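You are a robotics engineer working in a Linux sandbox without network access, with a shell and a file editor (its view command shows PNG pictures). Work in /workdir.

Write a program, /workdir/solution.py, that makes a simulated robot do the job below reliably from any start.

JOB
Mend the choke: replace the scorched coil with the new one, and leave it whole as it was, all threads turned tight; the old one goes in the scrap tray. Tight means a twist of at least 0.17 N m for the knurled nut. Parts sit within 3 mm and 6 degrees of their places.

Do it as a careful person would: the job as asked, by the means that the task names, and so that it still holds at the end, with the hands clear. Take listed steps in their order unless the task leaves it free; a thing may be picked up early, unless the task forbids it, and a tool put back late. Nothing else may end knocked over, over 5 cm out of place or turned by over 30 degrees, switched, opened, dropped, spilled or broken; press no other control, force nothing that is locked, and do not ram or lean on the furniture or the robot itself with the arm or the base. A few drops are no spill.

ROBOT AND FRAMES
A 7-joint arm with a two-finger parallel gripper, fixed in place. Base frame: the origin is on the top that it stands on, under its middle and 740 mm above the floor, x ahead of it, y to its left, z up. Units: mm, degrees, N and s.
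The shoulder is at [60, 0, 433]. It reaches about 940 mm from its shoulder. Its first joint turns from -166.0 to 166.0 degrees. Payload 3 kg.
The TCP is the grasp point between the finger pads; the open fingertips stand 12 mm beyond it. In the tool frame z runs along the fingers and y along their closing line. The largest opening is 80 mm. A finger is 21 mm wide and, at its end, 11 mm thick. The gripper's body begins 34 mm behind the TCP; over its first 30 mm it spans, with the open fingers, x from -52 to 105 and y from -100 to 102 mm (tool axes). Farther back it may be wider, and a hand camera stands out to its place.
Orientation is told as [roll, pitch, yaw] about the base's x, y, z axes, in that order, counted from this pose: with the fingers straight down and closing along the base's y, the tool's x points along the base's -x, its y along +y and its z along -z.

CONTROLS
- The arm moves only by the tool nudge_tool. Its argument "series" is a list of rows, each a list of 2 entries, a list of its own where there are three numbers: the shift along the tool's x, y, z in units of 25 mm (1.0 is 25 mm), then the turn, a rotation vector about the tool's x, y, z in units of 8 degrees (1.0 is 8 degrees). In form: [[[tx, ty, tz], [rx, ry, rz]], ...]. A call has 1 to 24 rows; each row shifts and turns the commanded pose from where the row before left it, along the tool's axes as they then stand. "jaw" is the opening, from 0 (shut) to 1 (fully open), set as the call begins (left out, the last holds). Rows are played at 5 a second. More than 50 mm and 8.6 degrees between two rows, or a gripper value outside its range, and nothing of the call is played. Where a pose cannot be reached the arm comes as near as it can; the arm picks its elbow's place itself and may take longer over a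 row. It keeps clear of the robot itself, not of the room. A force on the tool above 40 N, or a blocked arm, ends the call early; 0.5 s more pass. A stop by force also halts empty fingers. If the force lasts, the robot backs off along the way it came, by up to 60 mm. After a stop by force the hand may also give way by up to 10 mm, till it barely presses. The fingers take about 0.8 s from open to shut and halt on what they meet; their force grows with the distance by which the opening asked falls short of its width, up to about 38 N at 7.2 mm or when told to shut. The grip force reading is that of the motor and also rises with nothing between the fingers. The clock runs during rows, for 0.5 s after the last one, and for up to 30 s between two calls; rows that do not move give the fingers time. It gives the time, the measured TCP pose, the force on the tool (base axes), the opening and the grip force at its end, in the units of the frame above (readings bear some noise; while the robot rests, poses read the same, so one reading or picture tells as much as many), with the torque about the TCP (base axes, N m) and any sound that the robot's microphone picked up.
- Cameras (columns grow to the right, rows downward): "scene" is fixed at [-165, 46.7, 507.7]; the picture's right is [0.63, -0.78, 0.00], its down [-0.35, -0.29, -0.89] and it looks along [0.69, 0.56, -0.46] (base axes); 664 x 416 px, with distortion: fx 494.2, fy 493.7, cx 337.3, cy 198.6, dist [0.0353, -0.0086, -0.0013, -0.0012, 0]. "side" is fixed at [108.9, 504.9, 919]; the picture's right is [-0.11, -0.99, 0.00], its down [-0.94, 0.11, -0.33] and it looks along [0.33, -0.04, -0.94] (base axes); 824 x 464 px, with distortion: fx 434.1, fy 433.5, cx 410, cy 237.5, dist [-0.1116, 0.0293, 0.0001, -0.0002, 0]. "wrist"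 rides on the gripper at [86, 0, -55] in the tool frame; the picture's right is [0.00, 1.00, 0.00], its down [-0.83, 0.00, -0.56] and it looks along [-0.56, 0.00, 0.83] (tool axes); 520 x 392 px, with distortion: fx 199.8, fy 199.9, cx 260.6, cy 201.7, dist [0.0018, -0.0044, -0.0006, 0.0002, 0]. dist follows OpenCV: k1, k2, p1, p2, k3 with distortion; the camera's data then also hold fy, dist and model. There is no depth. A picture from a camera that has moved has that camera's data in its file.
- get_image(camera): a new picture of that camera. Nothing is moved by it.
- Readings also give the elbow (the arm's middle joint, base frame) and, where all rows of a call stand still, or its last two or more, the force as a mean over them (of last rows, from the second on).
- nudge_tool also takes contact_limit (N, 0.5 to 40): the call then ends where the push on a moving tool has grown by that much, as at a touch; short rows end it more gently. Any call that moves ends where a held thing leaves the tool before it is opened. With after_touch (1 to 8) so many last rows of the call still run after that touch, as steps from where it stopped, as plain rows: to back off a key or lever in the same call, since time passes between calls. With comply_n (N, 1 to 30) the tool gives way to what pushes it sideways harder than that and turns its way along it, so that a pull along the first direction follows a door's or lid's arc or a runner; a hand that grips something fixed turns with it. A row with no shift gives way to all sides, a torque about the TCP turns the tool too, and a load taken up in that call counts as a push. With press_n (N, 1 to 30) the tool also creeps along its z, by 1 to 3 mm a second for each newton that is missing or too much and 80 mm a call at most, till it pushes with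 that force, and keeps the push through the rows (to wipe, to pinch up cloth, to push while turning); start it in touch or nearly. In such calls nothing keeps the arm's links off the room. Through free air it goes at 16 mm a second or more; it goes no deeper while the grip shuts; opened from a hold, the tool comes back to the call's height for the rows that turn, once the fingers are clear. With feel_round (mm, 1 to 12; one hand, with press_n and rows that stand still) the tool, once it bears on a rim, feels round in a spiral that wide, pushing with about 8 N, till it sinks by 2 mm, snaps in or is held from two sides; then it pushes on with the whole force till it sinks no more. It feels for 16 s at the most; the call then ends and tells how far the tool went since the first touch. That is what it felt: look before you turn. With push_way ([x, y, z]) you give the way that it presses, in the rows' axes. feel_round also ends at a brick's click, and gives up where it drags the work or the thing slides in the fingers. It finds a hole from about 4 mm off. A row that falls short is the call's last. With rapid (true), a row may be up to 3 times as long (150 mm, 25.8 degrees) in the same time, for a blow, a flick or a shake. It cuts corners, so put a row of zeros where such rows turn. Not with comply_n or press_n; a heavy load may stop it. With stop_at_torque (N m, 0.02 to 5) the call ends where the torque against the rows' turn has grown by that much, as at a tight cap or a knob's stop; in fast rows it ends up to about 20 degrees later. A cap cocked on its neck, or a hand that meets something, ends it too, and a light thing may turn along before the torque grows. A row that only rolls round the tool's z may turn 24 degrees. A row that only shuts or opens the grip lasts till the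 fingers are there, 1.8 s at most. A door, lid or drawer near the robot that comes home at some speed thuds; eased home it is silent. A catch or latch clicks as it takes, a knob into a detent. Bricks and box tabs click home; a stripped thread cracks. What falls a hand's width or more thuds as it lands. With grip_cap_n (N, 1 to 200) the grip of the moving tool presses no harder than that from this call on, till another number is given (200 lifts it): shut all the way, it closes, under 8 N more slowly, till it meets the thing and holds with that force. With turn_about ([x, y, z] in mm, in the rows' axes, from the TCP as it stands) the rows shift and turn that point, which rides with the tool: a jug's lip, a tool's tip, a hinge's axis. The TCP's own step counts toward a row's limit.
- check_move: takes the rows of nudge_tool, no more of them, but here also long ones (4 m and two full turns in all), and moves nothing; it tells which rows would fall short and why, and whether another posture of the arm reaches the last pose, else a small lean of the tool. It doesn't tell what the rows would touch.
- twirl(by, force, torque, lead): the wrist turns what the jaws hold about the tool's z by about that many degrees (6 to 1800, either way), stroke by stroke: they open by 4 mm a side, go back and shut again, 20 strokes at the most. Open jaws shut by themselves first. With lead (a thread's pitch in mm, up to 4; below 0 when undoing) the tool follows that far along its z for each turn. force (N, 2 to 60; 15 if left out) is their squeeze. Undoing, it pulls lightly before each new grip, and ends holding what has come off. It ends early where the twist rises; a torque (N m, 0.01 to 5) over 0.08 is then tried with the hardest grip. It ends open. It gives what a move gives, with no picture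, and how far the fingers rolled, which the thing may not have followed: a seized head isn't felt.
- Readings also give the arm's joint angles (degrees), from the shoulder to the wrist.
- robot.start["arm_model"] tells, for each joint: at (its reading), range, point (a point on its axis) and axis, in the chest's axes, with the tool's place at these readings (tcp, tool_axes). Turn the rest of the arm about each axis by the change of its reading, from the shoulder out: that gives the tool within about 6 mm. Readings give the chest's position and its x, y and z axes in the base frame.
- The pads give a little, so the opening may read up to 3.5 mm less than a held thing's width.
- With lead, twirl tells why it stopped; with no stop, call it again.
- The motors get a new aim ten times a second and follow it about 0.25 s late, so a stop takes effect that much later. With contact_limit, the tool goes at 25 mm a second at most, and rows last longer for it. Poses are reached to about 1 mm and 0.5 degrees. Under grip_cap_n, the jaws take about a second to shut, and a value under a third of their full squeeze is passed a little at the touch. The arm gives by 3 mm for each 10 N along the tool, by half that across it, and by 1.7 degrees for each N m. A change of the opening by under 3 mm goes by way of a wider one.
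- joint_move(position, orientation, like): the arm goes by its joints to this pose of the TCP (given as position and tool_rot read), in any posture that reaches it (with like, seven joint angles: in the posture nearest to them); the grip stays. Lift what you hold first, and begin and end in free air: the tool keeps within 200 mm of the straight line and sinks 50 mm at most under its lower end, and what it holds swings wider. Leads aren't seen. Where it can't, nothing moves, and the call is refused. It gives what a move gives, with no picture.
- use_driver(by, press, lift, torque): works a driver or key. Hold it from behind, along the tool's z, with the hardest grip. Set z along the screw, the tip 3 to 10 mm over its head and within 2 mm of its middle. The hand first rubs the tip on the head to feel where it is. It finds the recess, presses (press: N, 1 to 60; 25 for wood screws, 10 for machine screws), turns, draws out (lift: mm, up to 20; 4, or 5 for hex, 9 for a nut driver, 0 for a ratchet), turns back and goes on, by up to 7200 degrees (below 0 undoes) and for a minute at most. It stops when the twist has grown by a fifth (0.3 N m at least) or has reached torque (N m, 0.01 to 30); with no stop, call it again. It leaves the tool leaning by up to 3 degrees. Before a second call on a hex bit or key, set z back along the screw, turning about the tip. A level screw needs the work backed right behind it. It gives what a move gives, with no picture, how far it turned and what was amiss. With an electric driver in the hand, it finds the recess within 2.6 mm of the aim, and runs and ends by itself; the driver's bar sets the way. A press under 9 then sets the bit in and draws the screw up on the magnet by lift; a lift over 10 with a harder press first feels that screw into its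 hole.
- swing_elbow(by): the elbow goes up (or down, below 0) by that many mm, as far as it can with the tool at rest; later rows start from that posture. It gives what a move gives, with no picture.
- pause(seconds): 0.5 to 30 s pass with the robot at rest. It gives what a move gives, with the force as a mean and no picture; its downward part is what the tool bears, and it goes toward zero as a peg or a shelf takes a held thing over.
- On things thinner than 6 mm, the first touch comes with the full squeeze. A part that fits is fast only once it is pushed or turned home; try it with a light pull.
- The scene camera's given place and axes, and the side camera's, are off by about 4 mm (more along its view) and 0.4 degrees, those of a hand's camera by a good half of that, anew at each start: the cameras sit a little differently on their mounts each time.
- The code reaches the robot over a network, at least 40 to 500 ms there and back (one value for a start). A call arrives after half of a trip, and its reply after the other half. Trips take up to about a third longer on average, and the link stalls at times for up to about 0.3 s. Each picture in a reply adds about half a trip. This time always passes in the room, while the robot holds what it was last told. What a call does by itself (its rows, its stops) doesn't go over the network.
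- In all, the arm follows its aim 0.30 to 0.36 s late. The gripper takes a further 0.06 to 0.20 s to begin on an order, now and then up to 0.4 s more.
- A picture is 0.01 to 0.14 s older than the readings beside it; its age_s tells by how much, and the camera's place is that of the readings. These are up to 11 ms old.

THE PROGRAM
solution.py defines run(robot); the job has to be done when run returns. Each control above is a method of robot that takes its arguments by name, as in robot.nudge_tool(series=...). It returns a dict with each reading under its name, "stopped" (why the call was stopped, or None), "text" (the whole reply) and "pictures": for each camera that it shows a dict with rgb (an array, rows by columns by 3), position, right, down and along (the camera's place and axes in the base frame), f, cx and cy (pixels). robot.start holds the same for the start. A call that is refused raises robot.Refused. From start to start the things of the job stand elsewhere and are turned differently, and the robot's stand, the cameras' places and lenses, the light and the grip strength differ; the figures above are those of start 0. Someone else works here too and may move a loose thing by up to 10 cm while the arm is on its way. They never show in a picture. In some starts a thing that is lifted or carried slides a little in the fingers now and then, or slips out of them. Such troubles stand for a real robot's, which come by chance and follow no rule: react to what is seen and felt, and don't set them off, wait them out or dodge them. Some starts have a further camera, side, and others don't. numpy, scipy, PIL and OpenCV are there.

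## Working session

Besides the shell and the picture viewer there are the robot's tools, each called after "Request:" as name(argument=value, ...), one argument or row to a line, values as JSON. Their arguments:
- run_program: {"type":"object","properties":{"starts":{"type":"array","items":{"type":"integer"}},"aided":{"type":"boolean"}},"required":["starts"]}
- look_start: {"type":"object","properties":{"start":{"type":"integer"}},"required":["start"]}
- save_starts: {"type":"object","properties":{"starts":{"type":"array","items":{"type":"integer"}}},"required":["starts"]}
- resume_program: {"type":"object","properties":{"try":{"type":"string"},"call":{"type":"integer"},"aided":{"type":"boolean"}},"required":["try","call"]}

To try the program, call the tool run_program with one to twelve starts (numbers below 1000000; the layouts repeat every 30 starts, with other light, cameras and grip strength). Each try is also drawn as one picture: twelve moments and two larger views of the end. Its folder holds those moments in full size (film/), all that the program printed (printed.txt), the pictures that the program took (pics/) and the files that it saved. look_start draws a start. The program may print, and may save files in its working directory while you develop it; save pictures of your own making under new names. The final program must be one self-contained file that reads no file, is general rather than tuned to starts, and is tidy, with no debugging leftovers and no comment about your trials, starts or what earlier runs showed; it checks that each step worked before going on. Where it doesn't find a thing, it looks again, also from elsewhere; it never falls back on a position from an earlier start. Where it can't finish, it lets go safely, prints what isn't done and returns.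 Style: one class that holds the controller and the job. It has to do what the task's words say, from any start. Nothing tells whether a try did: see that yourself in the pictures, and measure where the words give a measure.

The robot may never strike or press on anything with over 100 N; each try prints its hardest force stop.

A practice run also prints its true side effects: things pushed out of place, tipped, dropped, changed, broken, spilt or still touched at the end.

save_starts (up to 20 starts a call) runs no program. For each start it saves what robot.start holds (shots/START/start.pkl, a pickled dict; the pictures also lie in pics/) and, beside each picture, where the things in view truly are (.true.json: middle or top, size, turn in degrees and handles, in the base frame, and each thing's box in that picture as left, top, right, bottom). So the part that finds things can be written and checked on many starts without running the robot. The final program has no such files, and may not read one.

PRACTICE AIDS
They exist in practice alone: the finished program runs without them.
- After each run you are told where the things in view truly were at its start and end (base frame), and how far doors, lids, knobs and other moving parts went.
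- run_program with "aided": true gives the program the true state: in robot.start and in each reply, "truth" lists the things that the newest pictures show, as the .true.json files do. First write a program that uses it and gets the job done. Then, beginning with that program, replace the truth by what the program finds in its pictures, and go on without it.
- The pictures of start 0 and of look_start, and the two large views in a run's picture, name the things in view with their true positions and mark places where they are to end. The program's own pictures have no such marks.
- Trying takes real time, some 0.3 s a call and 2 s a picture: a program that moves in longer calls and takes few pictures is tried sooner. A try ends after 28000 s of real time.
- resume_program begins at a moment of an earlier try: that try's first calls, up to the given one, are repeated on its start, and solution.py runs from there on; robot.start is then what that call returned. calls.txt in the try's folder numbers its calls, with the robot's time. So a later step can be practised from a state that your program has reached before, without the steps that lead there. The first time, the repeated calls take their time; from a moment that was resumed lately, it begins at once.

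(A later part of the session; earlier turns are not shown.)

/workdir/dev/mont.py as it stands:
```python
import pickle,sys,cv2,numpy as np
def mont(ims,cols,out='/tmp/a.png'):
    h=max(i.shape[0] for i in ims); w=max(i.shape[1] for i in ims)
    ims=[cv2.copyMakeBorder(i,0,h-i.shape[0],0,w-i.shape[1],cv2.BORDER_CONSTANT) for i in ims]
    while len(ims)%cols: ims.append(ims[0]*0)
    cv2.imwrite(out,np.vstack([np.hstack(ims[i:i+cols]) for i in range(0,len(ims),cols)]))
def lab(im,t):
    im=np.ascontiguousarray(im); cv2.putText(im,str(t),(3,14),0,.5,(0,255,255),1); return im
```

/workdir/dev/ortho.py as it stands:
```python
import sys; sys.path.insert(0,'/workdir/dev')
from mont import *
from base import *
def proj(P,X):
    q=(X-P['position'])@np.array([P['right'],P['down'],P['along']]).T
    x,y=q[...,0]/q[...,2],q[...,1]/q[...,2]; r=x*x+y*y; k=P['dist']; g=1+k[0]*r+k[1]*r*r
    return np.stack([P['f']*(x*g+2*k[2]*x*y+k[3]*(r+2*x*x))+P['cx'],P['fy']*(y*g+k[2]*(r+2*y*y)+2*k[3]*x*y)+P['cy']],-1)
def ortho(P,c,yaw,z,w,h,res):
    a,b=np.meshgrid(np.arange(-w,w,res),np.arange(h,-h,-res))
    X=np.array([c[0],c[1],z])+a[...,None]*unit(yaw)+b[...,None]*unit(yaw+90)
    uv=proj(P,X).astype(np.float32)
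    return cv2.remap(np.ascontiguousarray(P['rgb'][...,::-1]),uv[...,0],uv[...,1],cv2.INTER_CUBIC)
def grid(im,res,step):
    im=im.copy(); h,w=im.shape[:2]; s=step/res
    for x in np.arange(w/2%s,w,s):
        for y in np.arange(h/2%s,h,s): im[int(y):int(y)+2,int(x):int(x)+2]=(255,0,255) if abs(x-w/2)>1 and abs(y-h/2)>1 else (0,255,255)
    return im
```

Request:
run_program(
  starts=[4,5,6,7,8,9,12,14,16,19,23,27],
  aided=true,
)

```text
start 4: the program ran to its end; ended at 33 s after 25 calls; force stops 0; side effects: none; picture: runs/011_start4/film.png
truly, at the start (base frame, mm): choke core middle [343.0, 49.0, 57.0], turned 43.0 degrees; red choke coil middle [299.0, 8.0, 39.0], turned 43.0 degrees; spacer ring middle [299.0, 8.0, 62.0], turned 43.0 degrees; new coil middle [579.0, 32.0, 17.0], turned 33.0 degrees; spacer ring middle [343.0, 49.0, 62.0], turned 43.0 degrees; blue choke coil middle [387.0, 90.0, 39.0], turned 43.0 degrees; spacer ring middle [387.0, 90.0, 62.0], turned 43.0 degrees; iron yoke middle [343.0, 49.0, 74.0], turned 43.0 degrees; insulating bar middle [343.0, 49.0, 86.0], turned 43.0 degrees; clamp bar middle [343.0, 49.0, 96.0], turned 43.0 degrees; knurled nut middle [269.0, -20.0, 111.0], turned 43.0 degrees; knurled nut middle [418.0, 118.0, 111.0], turned 43.0 degrees; scorched coil middle [343.0, 49.0, 39.0], turned 43.0 degrees; scrap tray top [771.0, 29.0, 4.0], turned 10.0 degrees
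truly, at the end (base frame, mm): choke core middle [343.0, 49.0, 57.0], turned 43.0 degrees; red choke coil middle [299.0, 8.0, 39.0], turned 43.0 degrees; spacer ring middle [299.0, 8.0, 62.0], turned 43.0 degrees; new coil middle [579.0, 32.0, 17.0], turned 33.0 degrees; spacer ring middle [343.0, 49.0, 62.0], turned 43.0 degrees; blue choke coil middle [387.0, 90.0, 39.0], turned 43.0 degrees; spacer ring middle [387.0, 90.0, 62.0], turned 43.0 degrees; iron yoke middle [343.0, 49.0, 74.0], turned 43.0 degrees; insulating bar middle [343.0, 49.0, 86.0], turned 43.0 degrees; clamp bar middle [343.0, 49.0, 96.0], turned 43.0 degrees; knurled nut middle [269.0, -20.0, 111.0], turned 43.0 degrees; knurled nut middle [418.0, 118.0, 111.0], turned 43.0 degrees; scorched coil middle [343.0, 49.0, 39.0], turned 43.0 degrees; scrap tray top [771.0, 29.0, 4.0], turned 10.0 degrees; scrap tray middle [771.0, 29.0, 15.0], turned 10.0 degrees; leaflet middle [539.0, 350.0, 133.0], turned -11.0 degrees
ok

start 5: the program ran to its end; ended at 40 s after 29 calls; force stops 0; side effects: none; picture: runs/011_start5/film.png
truly, at the start (base frame, mm): choke core middle [575.0, 450.0, 57.0], turned -139.0 degrees; red choke coil middle [621.0, 489.0, 39.0], turned -139.0 degrees; spacer ring middle [621.0, 489.0, 62.0], turned -139.0 degrees; new coil middle [372.0, 396.0, 17.0], turned -15.0 degrees; spacer ring middle [575.0, 450.0, 62.0], turned -139.0 degrees; blue choke coil middle [530.0, 411.0, 39.0], turned -139.0 degrees; spacer ring middle [530.0, 411.0, 62.0], turned -139.0 degrees; iron yoke middle [575.0, 450.0, 74.0], turned -139.0 degrees; insulating bar middle [575.0, 450.0, 86.0], turned -139.0 degrees; clamp bar middle [575.0, 450.0, 96.0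], turned -139.0 degrees; knurled nut middle [653.0, 517.0, 111.0], turned -139.0 degrees; knurled nut middle [498.0, 384.0, 111.0], turned -139.0 degrees; scorched coil middle [575.0, 450.0, 39.0], turned -139.0 degrees; scrap tray top [404.0, 230.0, 4.0], turned -162.0 degrees
truly, at the end (base frame, mm): choke core middle [575.0, 450.0, 57.0], turned -139.0 degrees; red choke coil middle [621.0, 489.0, 39.0], turned -139.0 degrees; spacer ring middle [621.0, 489.0, 62.0], turned -139.0 degrees; new coil middle [372.0, 396.0, 17.0], turned -15.0 degrees; spacer ring middle [575.0, 450.0, 62.0], turned -139.0 degrees; blue choke coil middle [530.0, 411.0, 39.0], turned -139.0 degrees; spacer ring middle [530.0, 411.0, 62.0], turned -139.0 degrees; iron yoke middle [575.0, 450.0, 74.0], turned -139.0 degrees; insulating bar middle [575.0, 450.0, 86.0], turned -139.0 degrees; clamp bar middle [575.0, 450.0, 96.0], turned -139.0 degrees; knurled nut middle [653.0, 517.0, 111.0], turned -139.0 degrees; knurled nut middle [498.0, 384.0, 111.0], turned -139.0 degrees; scorched coil middle [575.0, 450.0, 39.0], turned -139.0 degrees; scrap tray top [404.0, 230.0, 4.0], turned -162.0 degrees; scrap tray middle [404.0, 230.0, 15.0], turned -162.0 degrees; parts bin middle [520.0, -95.0, 45.0], turned -135.0 degrees
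ok

start 6: the program ran to its end; ended at 42 s after 28 calls; force stops 0; side effects: none; picture: runs/011_start6/film.png
truly, at the start (base frame, mm): choke core middle [636.0, 442.0, 57.0], turned -132.0 degrees; red choke coil middle [676.0, 486.0, 39.0], turned -132.0 degrees; spacer ring middle [676.0, 486.0, 62.0], turned -132.0 degrees; new coil middle [324.0, 341.0, 17.0], turned -102.0 degrees; spacer ring middle [636.0, 442.0, 62.0], turned -132.0 degrees; blue choke coil middle [595.0, 398.0, 39.0], turned -132.0 degrees; spacer ring middle [595.0, 398.0, 62.0], turned -132.0 degrees; iron yoke middle [636.0, 442.0, 74.0], turned -132.0 degrees; insulating bar middle [636.0, 442.0, 86.0], turned -132.0 degrees; clamp bar middle [636.0, 442.0, 96.0], turned -132.0 degrees; knurled nut middle [705.0, 517.0, 111.0], turned -132.0 degrees; knurled nut middle [567.0, 367.0, 111.0], turned -132.0 degrees; scorched coil middle [636.0, 442.0, 39.0], turned -132.0 degrees; scrap tray top [459.0, 303.0, 4.0], turned -116.0 degrees; scrap tray middle [459.0, 303.0, 15.0], turned -116.0 degrees
truly, at the end (base frame, mm): choke core middle [636.0, 442.0, 57.0], turned -132.0 degrees; red choke coil middle [676.0, 486.0, 39.0], turned -132.0 degrees; spacer ring middle [676.0, 486.0, 62.0], turned -132.0 degrees; new coil middle [324.0, 341.0, 17.0], turned -102.0 degrees; spacer ring middle [636.0, 442.0, 62.0], turned -132.0 degrees; blue choke coil middle [595.0, 398.0, 39.0], turned -132.0 degrees; spacer ring middle [595.0, 398.0, 62.0], turned -132.0 degrees; iron yoke middle [636.0, 442.0, 74.0], turned -132.0 degrees; insulating bar middle [636.0, 442.0, 86.0], turned -132.0 degrees; clamp bar middle [636.0, 442.0, 96.0], turned -132.0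 degrees; knurled nut middle [705.0, 517.0, 111.0], turned -132.0 degrees; knurled nut middle [567.0, 367.0, 111.0], turned -132.0 degrees; scorched coil middle [636.0, 442.0, 39.0], turned -132.0 degrees; scrap tray top [459.0, 303.0, 4.0], turned -116.0 degrees; scrap tray middle [459.0, 303.0, 15.0], turned -116.0 degrees; leaflet middle [746.0, 127.0, 133.0], turned -136.0 degrees
ok

start 7: the program ran to its end; ended at 39 s after 27 calls; force stops 0; side effects: none; picture: runs/011_start7/film.png
truly, at the start (base frame, mm): choke core middle [669.0, -39.0, 57.0], turned -140.0 degrees; red choke coil middle [714.0, 0.0, 39.0], turned -140.0 degrees; spacer ring middle [714.0, 0.0, 62.0], turned -140.0 degrees; new coil middle [379.0, 51.0, 17.0], turned -1.0 degrees; spacer ring middle [669.0, -39.0, 62.0], turned -140.0 degrees; blue choke coil middle [623.0, -78.0, 39.0], turned -140.0 degrees; spacer ring middle [623.0, -78.0, 62.0], turned -140.0 degrees; iron yoke middle [669.0, -39.0, 74.0], turned -140.0 degrees; insulating bar middle [669.0, -39.0, 86.0], turned -140.0 degrees; clamp bar middle [669.0, -39.0, 96.0], turned -140.0 degrees; knurled nut middle [746.0, 27.0, 111.0], turned -140.0 degrees; knurled nut middle [591.0, -105.0, 111.0], turned -140.0 degrees; scorched coil middle [669.0, -39.0, 39.0], turned -140.0 degrees; scrap tray top [204.0, -131.0, 4.0], turned -164.0 degrees; leaflet middle [583.0, -306.0, 133.0], turned 178.0 degrees; scrap tray middle [204.0, -131.0, 15.0], turned -164.0 degrees
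truly, at the end (base frame, mm): choke core middle [669.0, -39.0, 57.0], turned -140.0 degrees; red choke coil middle [714.0, 0.0, 39.0], turned -140.0 degrees; spacer ring middle [714.0, 0.0, 62.0], turned -140.0 degrees; new coil middle [379.0, 51.0, 17.0], turned -1.0 degrees; spacer ring middle [669.0, -39.0, 62.0], turned -140.0 degrees; blue choke coil middle [623.0, -78.0, 39.0], turned -140.0 degrees; spacer ring middle [623.0, -78.0, 62.0], turned -140.0 degrees; iron yoke middle [669.0, -39.0, 74.0], turned -140.0 degrees; insulating bar middle [669.0, -39.0, 86.0], turned -140.0 degrees; clamp bar middle [669.0, -39.0, 96.0], turned -140.0 degrees; knurled nut middle [746.0, 27.0, 111.0], turned -140.0 degrees; knurled nut middle [591.0, -105.0, 111.0], turned -140.0 degrees; scorched coil middle [669.0, -39.0, 39.0], turned -140.0 degrees; scrap tray top [204.0, -131.0, 4.0], turned -164.0 degrees; scrap tray middle [204.0, -131.0, 15.0], turned -164.0 degrees; leaflet middle [583.0, -306.0, 133.0], turned 178.0 degrees
ok

start 8: the program ran to its end; ended at 42 s after 25 calls; force stops 0; side effects: none; picture: runs/011_start8/film.png
truly, at the start (base frame, mm): choke core middle [601.0, 452.0, 57.0], turned -78.0 degrees; red choke coil middle [589.0, 511.0, 39.0], turned -78.0 degrees; spacer ring middle [589.0, 511.0, 62.0], turned -78.0 degrees; new coil middle [368.0, 406.0, 17.0], turned -99.0 degrees; spacer ring middle [601.0, 452.0, 62.0], turned -78.0 degrees; blue choke coil middle [614.0, 393.0, 39.0], turned -78.0 degrees; spacer ring middle [614.0, 393.0, 62.0], turned -78.0 degrees; iron yoke middle [601.0, 452.0, 74.0], turned -78.0 degrees; insulating bar middle [601.0, 452.0, 86.0], turned -78.0 degrees; clamp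 bar middle [601.0, 452.0, 96.0], turned -78.0 degrees; knurled nut middle [580.0, 552.0, 111.0], turned -78.0 degrees; knurled nut middle [622.0, 352.0, 111.0], turned -78.0 degrees; scorched coil middle [601.0, 452.0, 39.0], turned -78.0 degrees; scrap tray top [444.0, 254.0, 4.0], turned -108.0 degrees; leaflet middle [739.0, 207.0, 133.0], turned -125.0 degrees; scrap tray middle [444.0, 254.0, 15.0], turned -108.0 degrees
truly, at the end (base frame, mm): choke core middle [601.0, 452.0, 57.0], turned -78.0 degrees; red choke coil middle [589.0, 511.0, 39.0], turned -78.0 degrees; spacer ring middle [589.0, 511.0, 62.0], turned -78.0 degrees; new coil middle [368.0, 406.0, 17.0], turned -99.0 degrees; spacer ring middle [601.0, 452.0, 62.0], turned -78.0 degrees; blue choke coil middle [614.0, 393.0, 39.0], turned -78.0 degrees; spacer ring middle [614.0, 393.0, 62.0], turned -78.0 degrees; iron yoke middle [601.0, 452.0, 74.0], turned -78.0 degrees; insulating bar middle [601.0, 452.0, 86.0], turned -78.0 degrees; clamp bar middle [601.0, 452.0, 96.0], turned -78.0 degrees; knurled nut middle [580.0, 552.0, 111.0], turned -78.0 degrees; knurled nut middle [622.0, 352.0, 111.0], turned -78.0 degrees; scorched coil middle [601.0, 452.0, 39.0], turned -78.0 degrees; scrap tray top [444.0, 254.0, 4.0], turned -108.0 degrees; scrap tray middle [444.0, 254.0, 15.0], turned -108.0 degrees; leaflet middle [739.0, 207.0, 133.0], turned -125.0 degrees
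ok

start 9: the program ran to its end; ended at 44 s after 27 calls; force stops 0; side effects: none; picture: runs/011_start9/film.png
truly, at the start (base frame, mm): choke core middle [583.0, 538.0, 57.0], turned -97.0 degrees; red choke coil middle [590.0, 598.0, 39.0], turned -97.0 degrees; spacer ring middle [590.0, 598.0, 62.0], turned -97.0 degrees; new coil middle [335.0, 443.0, 17.0], turned -53.0 degrees; spacer ring middle [583.0, 538.0, 62.0], turned -97.0 degrees; blue choke coil middle [576.0, 479.0, 39.0], turned -97.0 degrees; spacer ring middle [576.0, 479.0, 62.0], turned -97.0 degrees; iron yoke middle [583.0, 538.0, 74.0], turned -97.0 degrees; insulating bar middle [583.0, 538.0, 86.0], turned -97.0 degrees; clamp bar middle [583.0, 538.0, 96.0], turned -97.0 degrees; knurled nut middle [595.0, 639.0, 111.0], turned -97.0 degrees; knurled nut middle [571.0, 437.0, 111.0], turned -97.0 degrees; scorched coil middle [583.0, 538.0, 39.0], turned -97.0 degrees; scrap tray top [467.0, 344.0, 4.0], turned -113.0 degrees
truly, at the end (base frame, mm): choke core middle [583.0, 538.0, 57.0], turned -97.0 degrees; red choke coil middle [590.0, 598.0, 39.0], turned -97.0 degrees; spacer ring middle [590.0, 598.0, 62.0], turned -97.0 degrees; new coil middle [335.0, 443.0, 17.0], turned -53.0 degrees; spacer ring middle [583.0, 538.0, 62.0], turned -97.0 degrees; blue choke coil middle [576.0, 479.0, 39.0], turned -97.0 degrees; spacer ring middle [576.0, 479.0, 62.0], turned -97.0 degrees; iron yoke middle [583.0, 538.0, 74.0], turned -97.0 degrees; insulating bar middle [583.0, 538.0, 86.0], turned -97.0 degrees; clamp bar middle [583.0, 538.0, 96.0], turned -97.0 degrees; knurled nut middle [595.0, 639.0, 111.0], turned -97.0 degrees; knurled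 nut middle [571.0, 437.0, 111.0], turned -97.0 degrees; scorched coil middle [583.0, 538.0, 39.0], turned -97.0 degrees; scrap tray top [467.0, 344.0, 4.0], turned -113.0 degrees; scrap tray middle [467.0, 344.0, 15.0], turned -113.0 degrees; leaflet middle [775.0, 280.0, 133.0], turned -154.0 degrees
ok

start 12: the program ran to its end; ended at 42 s after 27 calls; force stops 0; side effects: none; picture: runs/011_start12/film.png
truly, at the start (base frame, mm): choke core middle [52.0, 729.0, 57.0], turned -118.0 degrees; red choke coil middle [80.0, 782.0, 39.0], turned -118.0 degrees; spacer ring middle [80.0, 782.0, 62.0], turned -118.0 degrees; new coil middle [13.0, 549.0, 17.0], turned -30.0 degrees; spacer ring middle [52.0, 729.0, 62.0], turned -118.0 degrees; blue choke coil middle [24.0, 676.0, 39.0], turned -118.0 degrees; spacer ring middle [24.0, 676.0, 62.0], turned -118.0 degrees; iron yoke middle [52.0, 729.0, 74.0], turned -118.0 degrees; insulating bar middle [52.0, 729.0, 86.0], turned -118.0 degrees; clamp bar middle [52.0, 729.0, 96.0], turned -118.0 degrees; knurled nut middle [100.0, 819.0, 111.0], turned -118.0 degrees; knurled nut middle [4.0, 639.0, 111.0], turned -118.0 degrees; scorched coil middle [52.0, 729.0, 39.0], turned -118.0 degrees; scrap tray top [91.0, 421.0, 4.0], turned -94.0 degrees
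truly, at the end (base frame, mm): choke core middle [52.0, 729.0, 57.0], turned -118.0 degrees; red choke coil middle [80.0, 782.0, 39.0], turned -118.0 degrees; spacer ring middle [80.0, 782.0, 62.0], turned -118.0 degrees; new coil middle [13.0, 549.0, 17.0], turned -30.0 degrees; spacer ring middle [52.0, 729.0, 62.0], turned -118.0 degrees; blue choke coil middle [24.0, 676.0, 39.0], turned -118.0 degrees; spacer ring middle [24.0, 676.0, 62.0], turned -118.0 degrees; iron yoke middle [52.0, 729.0, 74.0], turned -118.0 degrees; insulating bar middle [52.0, 729.0, 86.0], turned -118.0 degrees; clamp bar middle [52.0, 729.0, 96.0], turned -118.0 degrees; knurled nut middle [100.0, 819.0, 111.0], turned -118.0 degrees; knurled nut middle [4.0, 639.0, 111.0], turned -118.0 degrees; scorched coil middle [52.0, 729.0, 39.0], turned -118.0 degrees; scrap tray top [91.0, 421.0, 4.0], turned -94.0 degrees; scrap tray middle [91.0, 421.0, 15.0], turned -94.0 degrees
ok

start 14: the program ran to its end; ended at 38 s after 27 calls; force stops 0; side effects: none; picture: runs/011_start14/film.png
truly, at the start (base frame, mm): choke core middle [555.0, 515.0, 57.0], turned -139.0 degrees; red choke coil middle [601.0, 554.0, 39.0], turned -139.0 degrees; spacer ring middle [601.0, 554.0, 62.0], turned -139.0 degrees; new coil middle [392.0, 404.0, 17.0], turned -103.0 degrees; spacer ring middle [555.0, 515.0, 62.0], turned -139.0 degrees; blue choke coil middle [510.0, 476.0, 39.0], turned -139.0 degrees; spacer ring middle [510.0, 476.0, 62.0], turned -139.0 degrees; iron yoke middle [555.0, 515.0, 74.0], turned -139.0 degrees; insulating bar middle [555.0, 515.0, 86.0], turned -139.0 degrees; clamp bar middle [555.0, 515.0, 96.0], turned -139.0 degrees; knurled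 nut middle [633.0, 581.0, 111.0], turned -139.0 degrees; knurled nut middle [478.0, 448.0, 111.0], turned -139.0 degrees; scorched coil middle [555.0, 515.0, 39.0], turned -139.0 degrees; scrap tray top [340.0, 289.0, 4.0], turned -131.0 degrees; scrap tray middle [340.0, 289.0, 15.0], turned -131.0 degrees
truly, at the end (base frame, mm): choke core middle [555.0, 515.0, 57.0], turned -139.0 degrees; red choke coil middle [601.0, 554.0, 39.0], turned -139.0 degrees; spacer ring middle [601.0, 554.0, 62.0], turned -139.0 degrees; new coil middle [392.0, 404.0, 17.0], turned -103.0 degrees; spacer ring middle [555.0, 515.0, 62.0], turned -139.0 degrees; blue choke coil middle [510.0, 476.0, 39.0], turned -139.0 degrees; spacer ring middle [510.0, 476.0, 62.0], turned -139.0 degrees; iron yoke middle [555.0, 515.0, 74.0], turned -139.0 degrees; insulating bar middle [555.0, 515.0, 86.0], turned -139.0 degrees; clamp bar middle [555.0, 515.0, 96.0], turned -139.0 degrees; knurled nut middle [633.0, 581.0, 111.0], turned -139.0 degrees; knurled nut middle [478.0, 448.0, 111.0], turned -139.0 degrees; scorched coil middle [555.0, 515.0, 39.0], turned -139.0 degrees; scrap tray top [340.0, 289.0, 4.0], turned -131.0 degrees; scrap tray middle [340.0, 289.0, 15.0], turned -131.0 degrees; leaflet middle [763.0, 372.0, 133.0], turned -130.0 degrees
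ok

start 16: the program ran to its end; ended at 41 s after 28 calls; force stops 0; side effects: none; picture: runs/011_start16/film.png
truly, at the start (base frame, mm): choke core middle [644.0, 508.0, 57.0], turned -124.0 degrees; red choke coil middle [678.0, 558.0, 39.0], turned -124.0 degrees; spacer ring middle [678.0, 558.0, 62.0], turned -124.0 degrees; new coil middle [431.0, 401.0, 17.0], turned 175.0 degrees; spacer ring middle [644.0, 508.0, 62.0], turned -124.0 degrees; blue choke coil middle [610.0, 458.0, 39.0], turned -124.0 degrees; spacer ring middle [610.0, 458.0, 62.0], turned -124.0 degrees; iron yoke middle [644.0, 508.0, 74.0], turned -124.0 degrees; insulating bar middle [644.0, 508.0, 86.0], turned -124.0 degrees; clamp bar middle [644.0, 508.0, 96.0], turned -124.0 degrees; knurled nut middle [702.0, 592.0, 111.0], turned -124.0 degrees; knurled nut middle [587.0, 424.0, 111.0], turned -124.0 degrees; scorched coil middle [644.0, 508.0, 39.0], turned -124.0 degrees; scrap tray top [375.0, 219.0, 4.0], turned -163.0 degrees; scrap tray middle [375.0, 219.0, 15.0], turned -163.0 degrees
truly, at the end (base frame, mm): choke core middle [644.0, 508.0, 57.0], turned -124.0 degrees; red choke coil middle [678.0, 558.0, 39.0], turned -124.0 degrees; spacer ring middle [678.0, 558.0, 62.0], turned -124.0 degrees; new coil middle [431.0, 401.0, 17.0], turned 175.0 degrees; spacer ring middle [644.0, 508.0, 62.0], turned -124.0 degrees; blue choke coil middle [610.0, 458.0, 39.0], turned -124.0 degrees; spacer ring middle [610.0, 458.0, 62.0], turned -124.0 degrees; iron yoke middle [644.0, 508.0, 74.0], turned -124.0 degrees; insulating bar middle [644.0, 508.0, 86.0], turned -124.0 degrees; clamp bar middle [644.0, 508.0, 96.0], turned -124.0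 degrees; knurled nut middle [702.0, 592.0, 111.0], turned -124.0 degrees; knurled nut middle [587.0, 424.0, 111.0], turned -124.0 degrees; scorched coil middle [644.0, 508.0, 39.0], turned -124.0 degrees; scrap tray top [375.0, 219.0, 4.0], turned -163.0 degrees; scrap tray middle [375.0, 219.0, 15.0], turned -163.0 degrees; parts bin middle [520.0, -95.0, 45.0], turned -135.0 degrees
ok

start 19: the program ran to its end; ended at 39 s after 28 calls; force stops 0; side effects: none; picture: runs/011_start19/film.png
truly, at the start (base frame, mm): choke core middle [241.0, 380.0, 57.0], turned 69.0 degrees; red choke coil middle [220.0, 324.0, 39.0], turned 69.0 degrees; spacer ring middle [220.0, 324.0, 62.0], turned 69.0 degrees; new coil middle [555.0, 489.0, 17.0], turned -54.0 degrees; spacer ring middle [241.0, 380.0, 62.0], turned 69.0 degrees; blue choke coil middle [263.0, 436.0, 39.0], turned 69.0 degrees; spacer ring middle [263.0, 436.0, 62.0], turned 69.0 degrees; iron yoke middle [241.0, 380.0, 74.0], turned 69.0 degrees; insulating bar middle [241.0, 380.0, 86.0], turned 69.0 degrees; clamp bar middle [241.0, 380.0, 96.0], turned 69.0 degrees; knurled nut middle [205.0, 285.0, 111.0], turned 69.0 degrees; knurled nut middle [278.0, 475.0, 111.0], turned 69.0 degrees; scorched coil middle [241.0, 380.0, 39.0], turned 69.0 degrees; scrap tray top [430.0, 524.0, 4.0], turned 121.0 degrees; leaflet middle [63.0, 530.0, 133.0], turned 41.0 degrees
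truly, at the end (base frame, mm): choke core middle [241.0, 380.0, 57.0], turned 69.0 degrees; red choke coil middle [220.0, 324.0, 39.0], turned 69.0 degrees; spacer ring middle [220.0, 324.0, 62.0], turned 69.0 degrees; new coil middle [555.0, 489.0, 17.0], turned -54.0 degrees; spacer ring middle [241.0, 380.0, 62.0], turned 69.0 degrees; blue choke coil middle [263.0, 436.0, 39.0], turned 69.0 degrees; spacer ring middle [263.0, 436.0, 62.0], turned 69.0 degrees; iron yoke middle [241.0, 380.0, 74.0], turned 69.0 degrees; insulating bar middle [241.0, 380.0, 86.0], turned 69.0 degrees; clamp bar middle [241.0, 380.0, 96.0], turned 69.0 degrees; knurled nut middle [205.0, 285.0, 111.0], turned 69.0 degrees; knurled nut middle [278.0, 475.0, 111.0], turned 69.0 degrees; scorched coil middle [241.0, 380.0, 39.0], turned 69.0 degrees; scrap tray top [430.0, 524.0, 4.0], turned 121.0 degrees; scrap tray middle [430.0, 524.0, 15.0], turned 121.0 degrees; leaflet middle [63.0, 530.0, 133.0], turned 41.0 degrees
ok

start 23: the program ran to its end; ended at 31 s after 25 calls; force stops 0; side effects: none; picture: runs/011_start23/film.png
truly, at the start (base frame, mm): choke core middle [551.0, 529.0, 57.0], turned -173.0 degrees; red choke coil middle [610.0, 537.0, 39.0], turned -173.0 degrees; spacer ring middle [610.0, 537.0, 62.0], turned -173.0 degrees; new coil middle [506.0, 323.0, 17.0], turned -68.0 degrees; spacer ring middle [551.0, 529.0, 62.0], turned -173.0 degrees; blue choke coil middle [491.0, 522.0, 39.0], turned -173.0 degrees; spacer ring middle [491.0, 522.0, 62.0], turned -173.0 degrees; iron yoke middle [551.0, 529.0, 74.0], turned -173.0 degrees; insulating bar middle [551.0, 529.0, 86.0], turned -173.0 degrees; clamp bar middle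 [551.0, 529.0, 96.0], turned -173.0 degrees; knurled nut middle [652.0, 542.0, 111.0], turned -173.0 degrees; knurled nut middle [450.0, 517.0, 111.0], turned -173.0 degrees; scorched coil middle [551.0, 529.0, 39.0], turned -173.0 degrees; scrap tray top [358.0, 211.0, 4.0], turned -58.0 degrees; scrap tray middle [358.0, 211.0, 15.0], turned -58.0 degrees; leaflet middle [721.0, 239.0, 133.0], turned -125.0 degrees
truly, at the end (base frame, mm): choke core middle [551.0, 529.0, 57.0], turned -173.0 degrees; red choke coil middle [610.0, 537.0, 39.0], turned -173.0 degrees; spacer ring middle [610.0, 537.0, 62.0], turned -173.0 degrees; new coil middle [506.0, 323.0, 17.0], turned -68.0 degrees; spacer ring middle [551.0, 529.0, 62.0], turned -173.0 degrees; blue choke coil middle [491.0, 522.0, 39.0], turned -173.0 degrees; spacer ring middle [491.0, 522.0, 62.0], turned -173.0 degrees; iron yoke middle [551.0, 529.0, 74.0], turned -173.0 degrees; insulating bar middle [551.0, 529.0, 86.0], turned -173.0 degrees; clamp bar middle [551.0, 529.0, 96.0], turned -173.0 degrees; knurled nut middle [652.0, 542.0, 111.0], turned -173.0 degrees; knurled nut middle [450.0, 517.0, 111.0], turned -173.0 degrees; scorched coil middle [551.0, 529.0, 39.0], turned -173.0 degrees; scrap tray top [358.0, 211.0, 4.0], turned -58.0 degrees; scrap tray middle [358.0, 211.0, 15.0], turned -58.0 degrees; leaflet middle [721.0, 239.0, 133.0], turned -125.0 degrees
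ok

start 27: the program ran to its end; ended at 42 s after 26 calls; force stops 0; side effects: none; picture: runs/011_start27/film.png
truly, at the start (base frame, mm): choke core middle [234.0, 280.0, 57.0], turned 4.0 degrees; red choke coil middle [174.0, 275.0, 39.0], turned 4.0 degrees; spacer ring middle [174.0, 275.0, 62.0], turned 4.0 degrees; new coil middle [456.0, 444.0, 17.0], turned -26.0 degrees; spacer ring middle [234.0, 280.0, 62.0], turned 4.0 degrees; blue choke coil middle [293.0, 285.0, 39.0], turned 4.0 degrees; spacer ring middle [293.0, 285.0, 62.0], turned 4.0 degrees; iron yoke middle [234.0, 280.0, 74.0], turned 4.0 degrees; insulating bar middle [234.0, 280.0, 86.0], turned 4.0 degrees; clamp bar middle [234.0, 280.0, 96.0], turned 4.0 degrees; knurled nut middle [132.0, 272.0, 111.0], turned 4.0 degrees; knurled nut middle [335.0, 288.0, 111.0], turned 4.0 degrees; scorched coil middle [234.0, 280.0, 39.0], turned 4.0 degrees; scrap tray top [424.0, 587.0, 4.0], turned -158.0 degrees; leaflet middle [36.0, 582.0, 133.0], turned 46.0 degrees; scrap tray middle [424.0, 587.0, 15.0], turned -158.0 degrees
truly, at the end (base frame, mm): choke core middle [234.0, 280.0, 57.0], turned 4.0 degrees; red choke coil middle [174.0, 275.0, 39.0], turned 4.0 degrees; spacer ring middle [174.0, 275.0, 62.0], turned 4.0 degrees; new coil middle [456.0, 444.0, 17.0], turned -26.0 degrees; spacer ring middle [234.0, 280.0, 62.0], turned 4.0 degrees; blue choke coil middle [293.0, 285.0, 39.0], turned 4.0 degrees; spacer ring middle [293.0, 285.0, 62.0], turned 4.0 degrees; iron yoke middle [234.0, 280.0, 74.0], turned 4.0 degrees; insulating bar middle [234.0, 280.0, 86.0], turned 4.0 degrees; clamp bar middle [234.0, 280.0, 96.0], turned 4.0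 degrees; knurled nut middle [132.0, 272.0, 111.0], turned 4.0 degrees; knurled nut middle [335.0, 288.0, 111.0], turned 4.0 degrees; scorched coil middle [234.0, 280.0, 39.0], turned 4.0 degrees; scrap tray top [424.0, 587.0, 4.0], turned -158.0 degrees; scrap tray middle [424.0, 587.0, 15.0], turned -158.0 degrees; leaflet middle [36.0, 582.0, 133.0], turned 46.0 degrees
ok
```

```bash
cd /workdir; python3 - <<'E'
import sys; sys.path.insert(0,'/workdir/dev')
from ortho import *
ims=[]
for s in (5,14,4):
    L=pickle.load(open(f'/workdir/runs/011_start{s}/log.pkl','rb'))
    for e in L[1:]:
        if e['tag'] in ('S0','H0','H180','new coil'): ims.append(lab(e['pictures']['wrist']['rgb'][...,::-1],f"{s} {e['tag']}"))
mont(ims,4)
E
```

```text
(no output)
```

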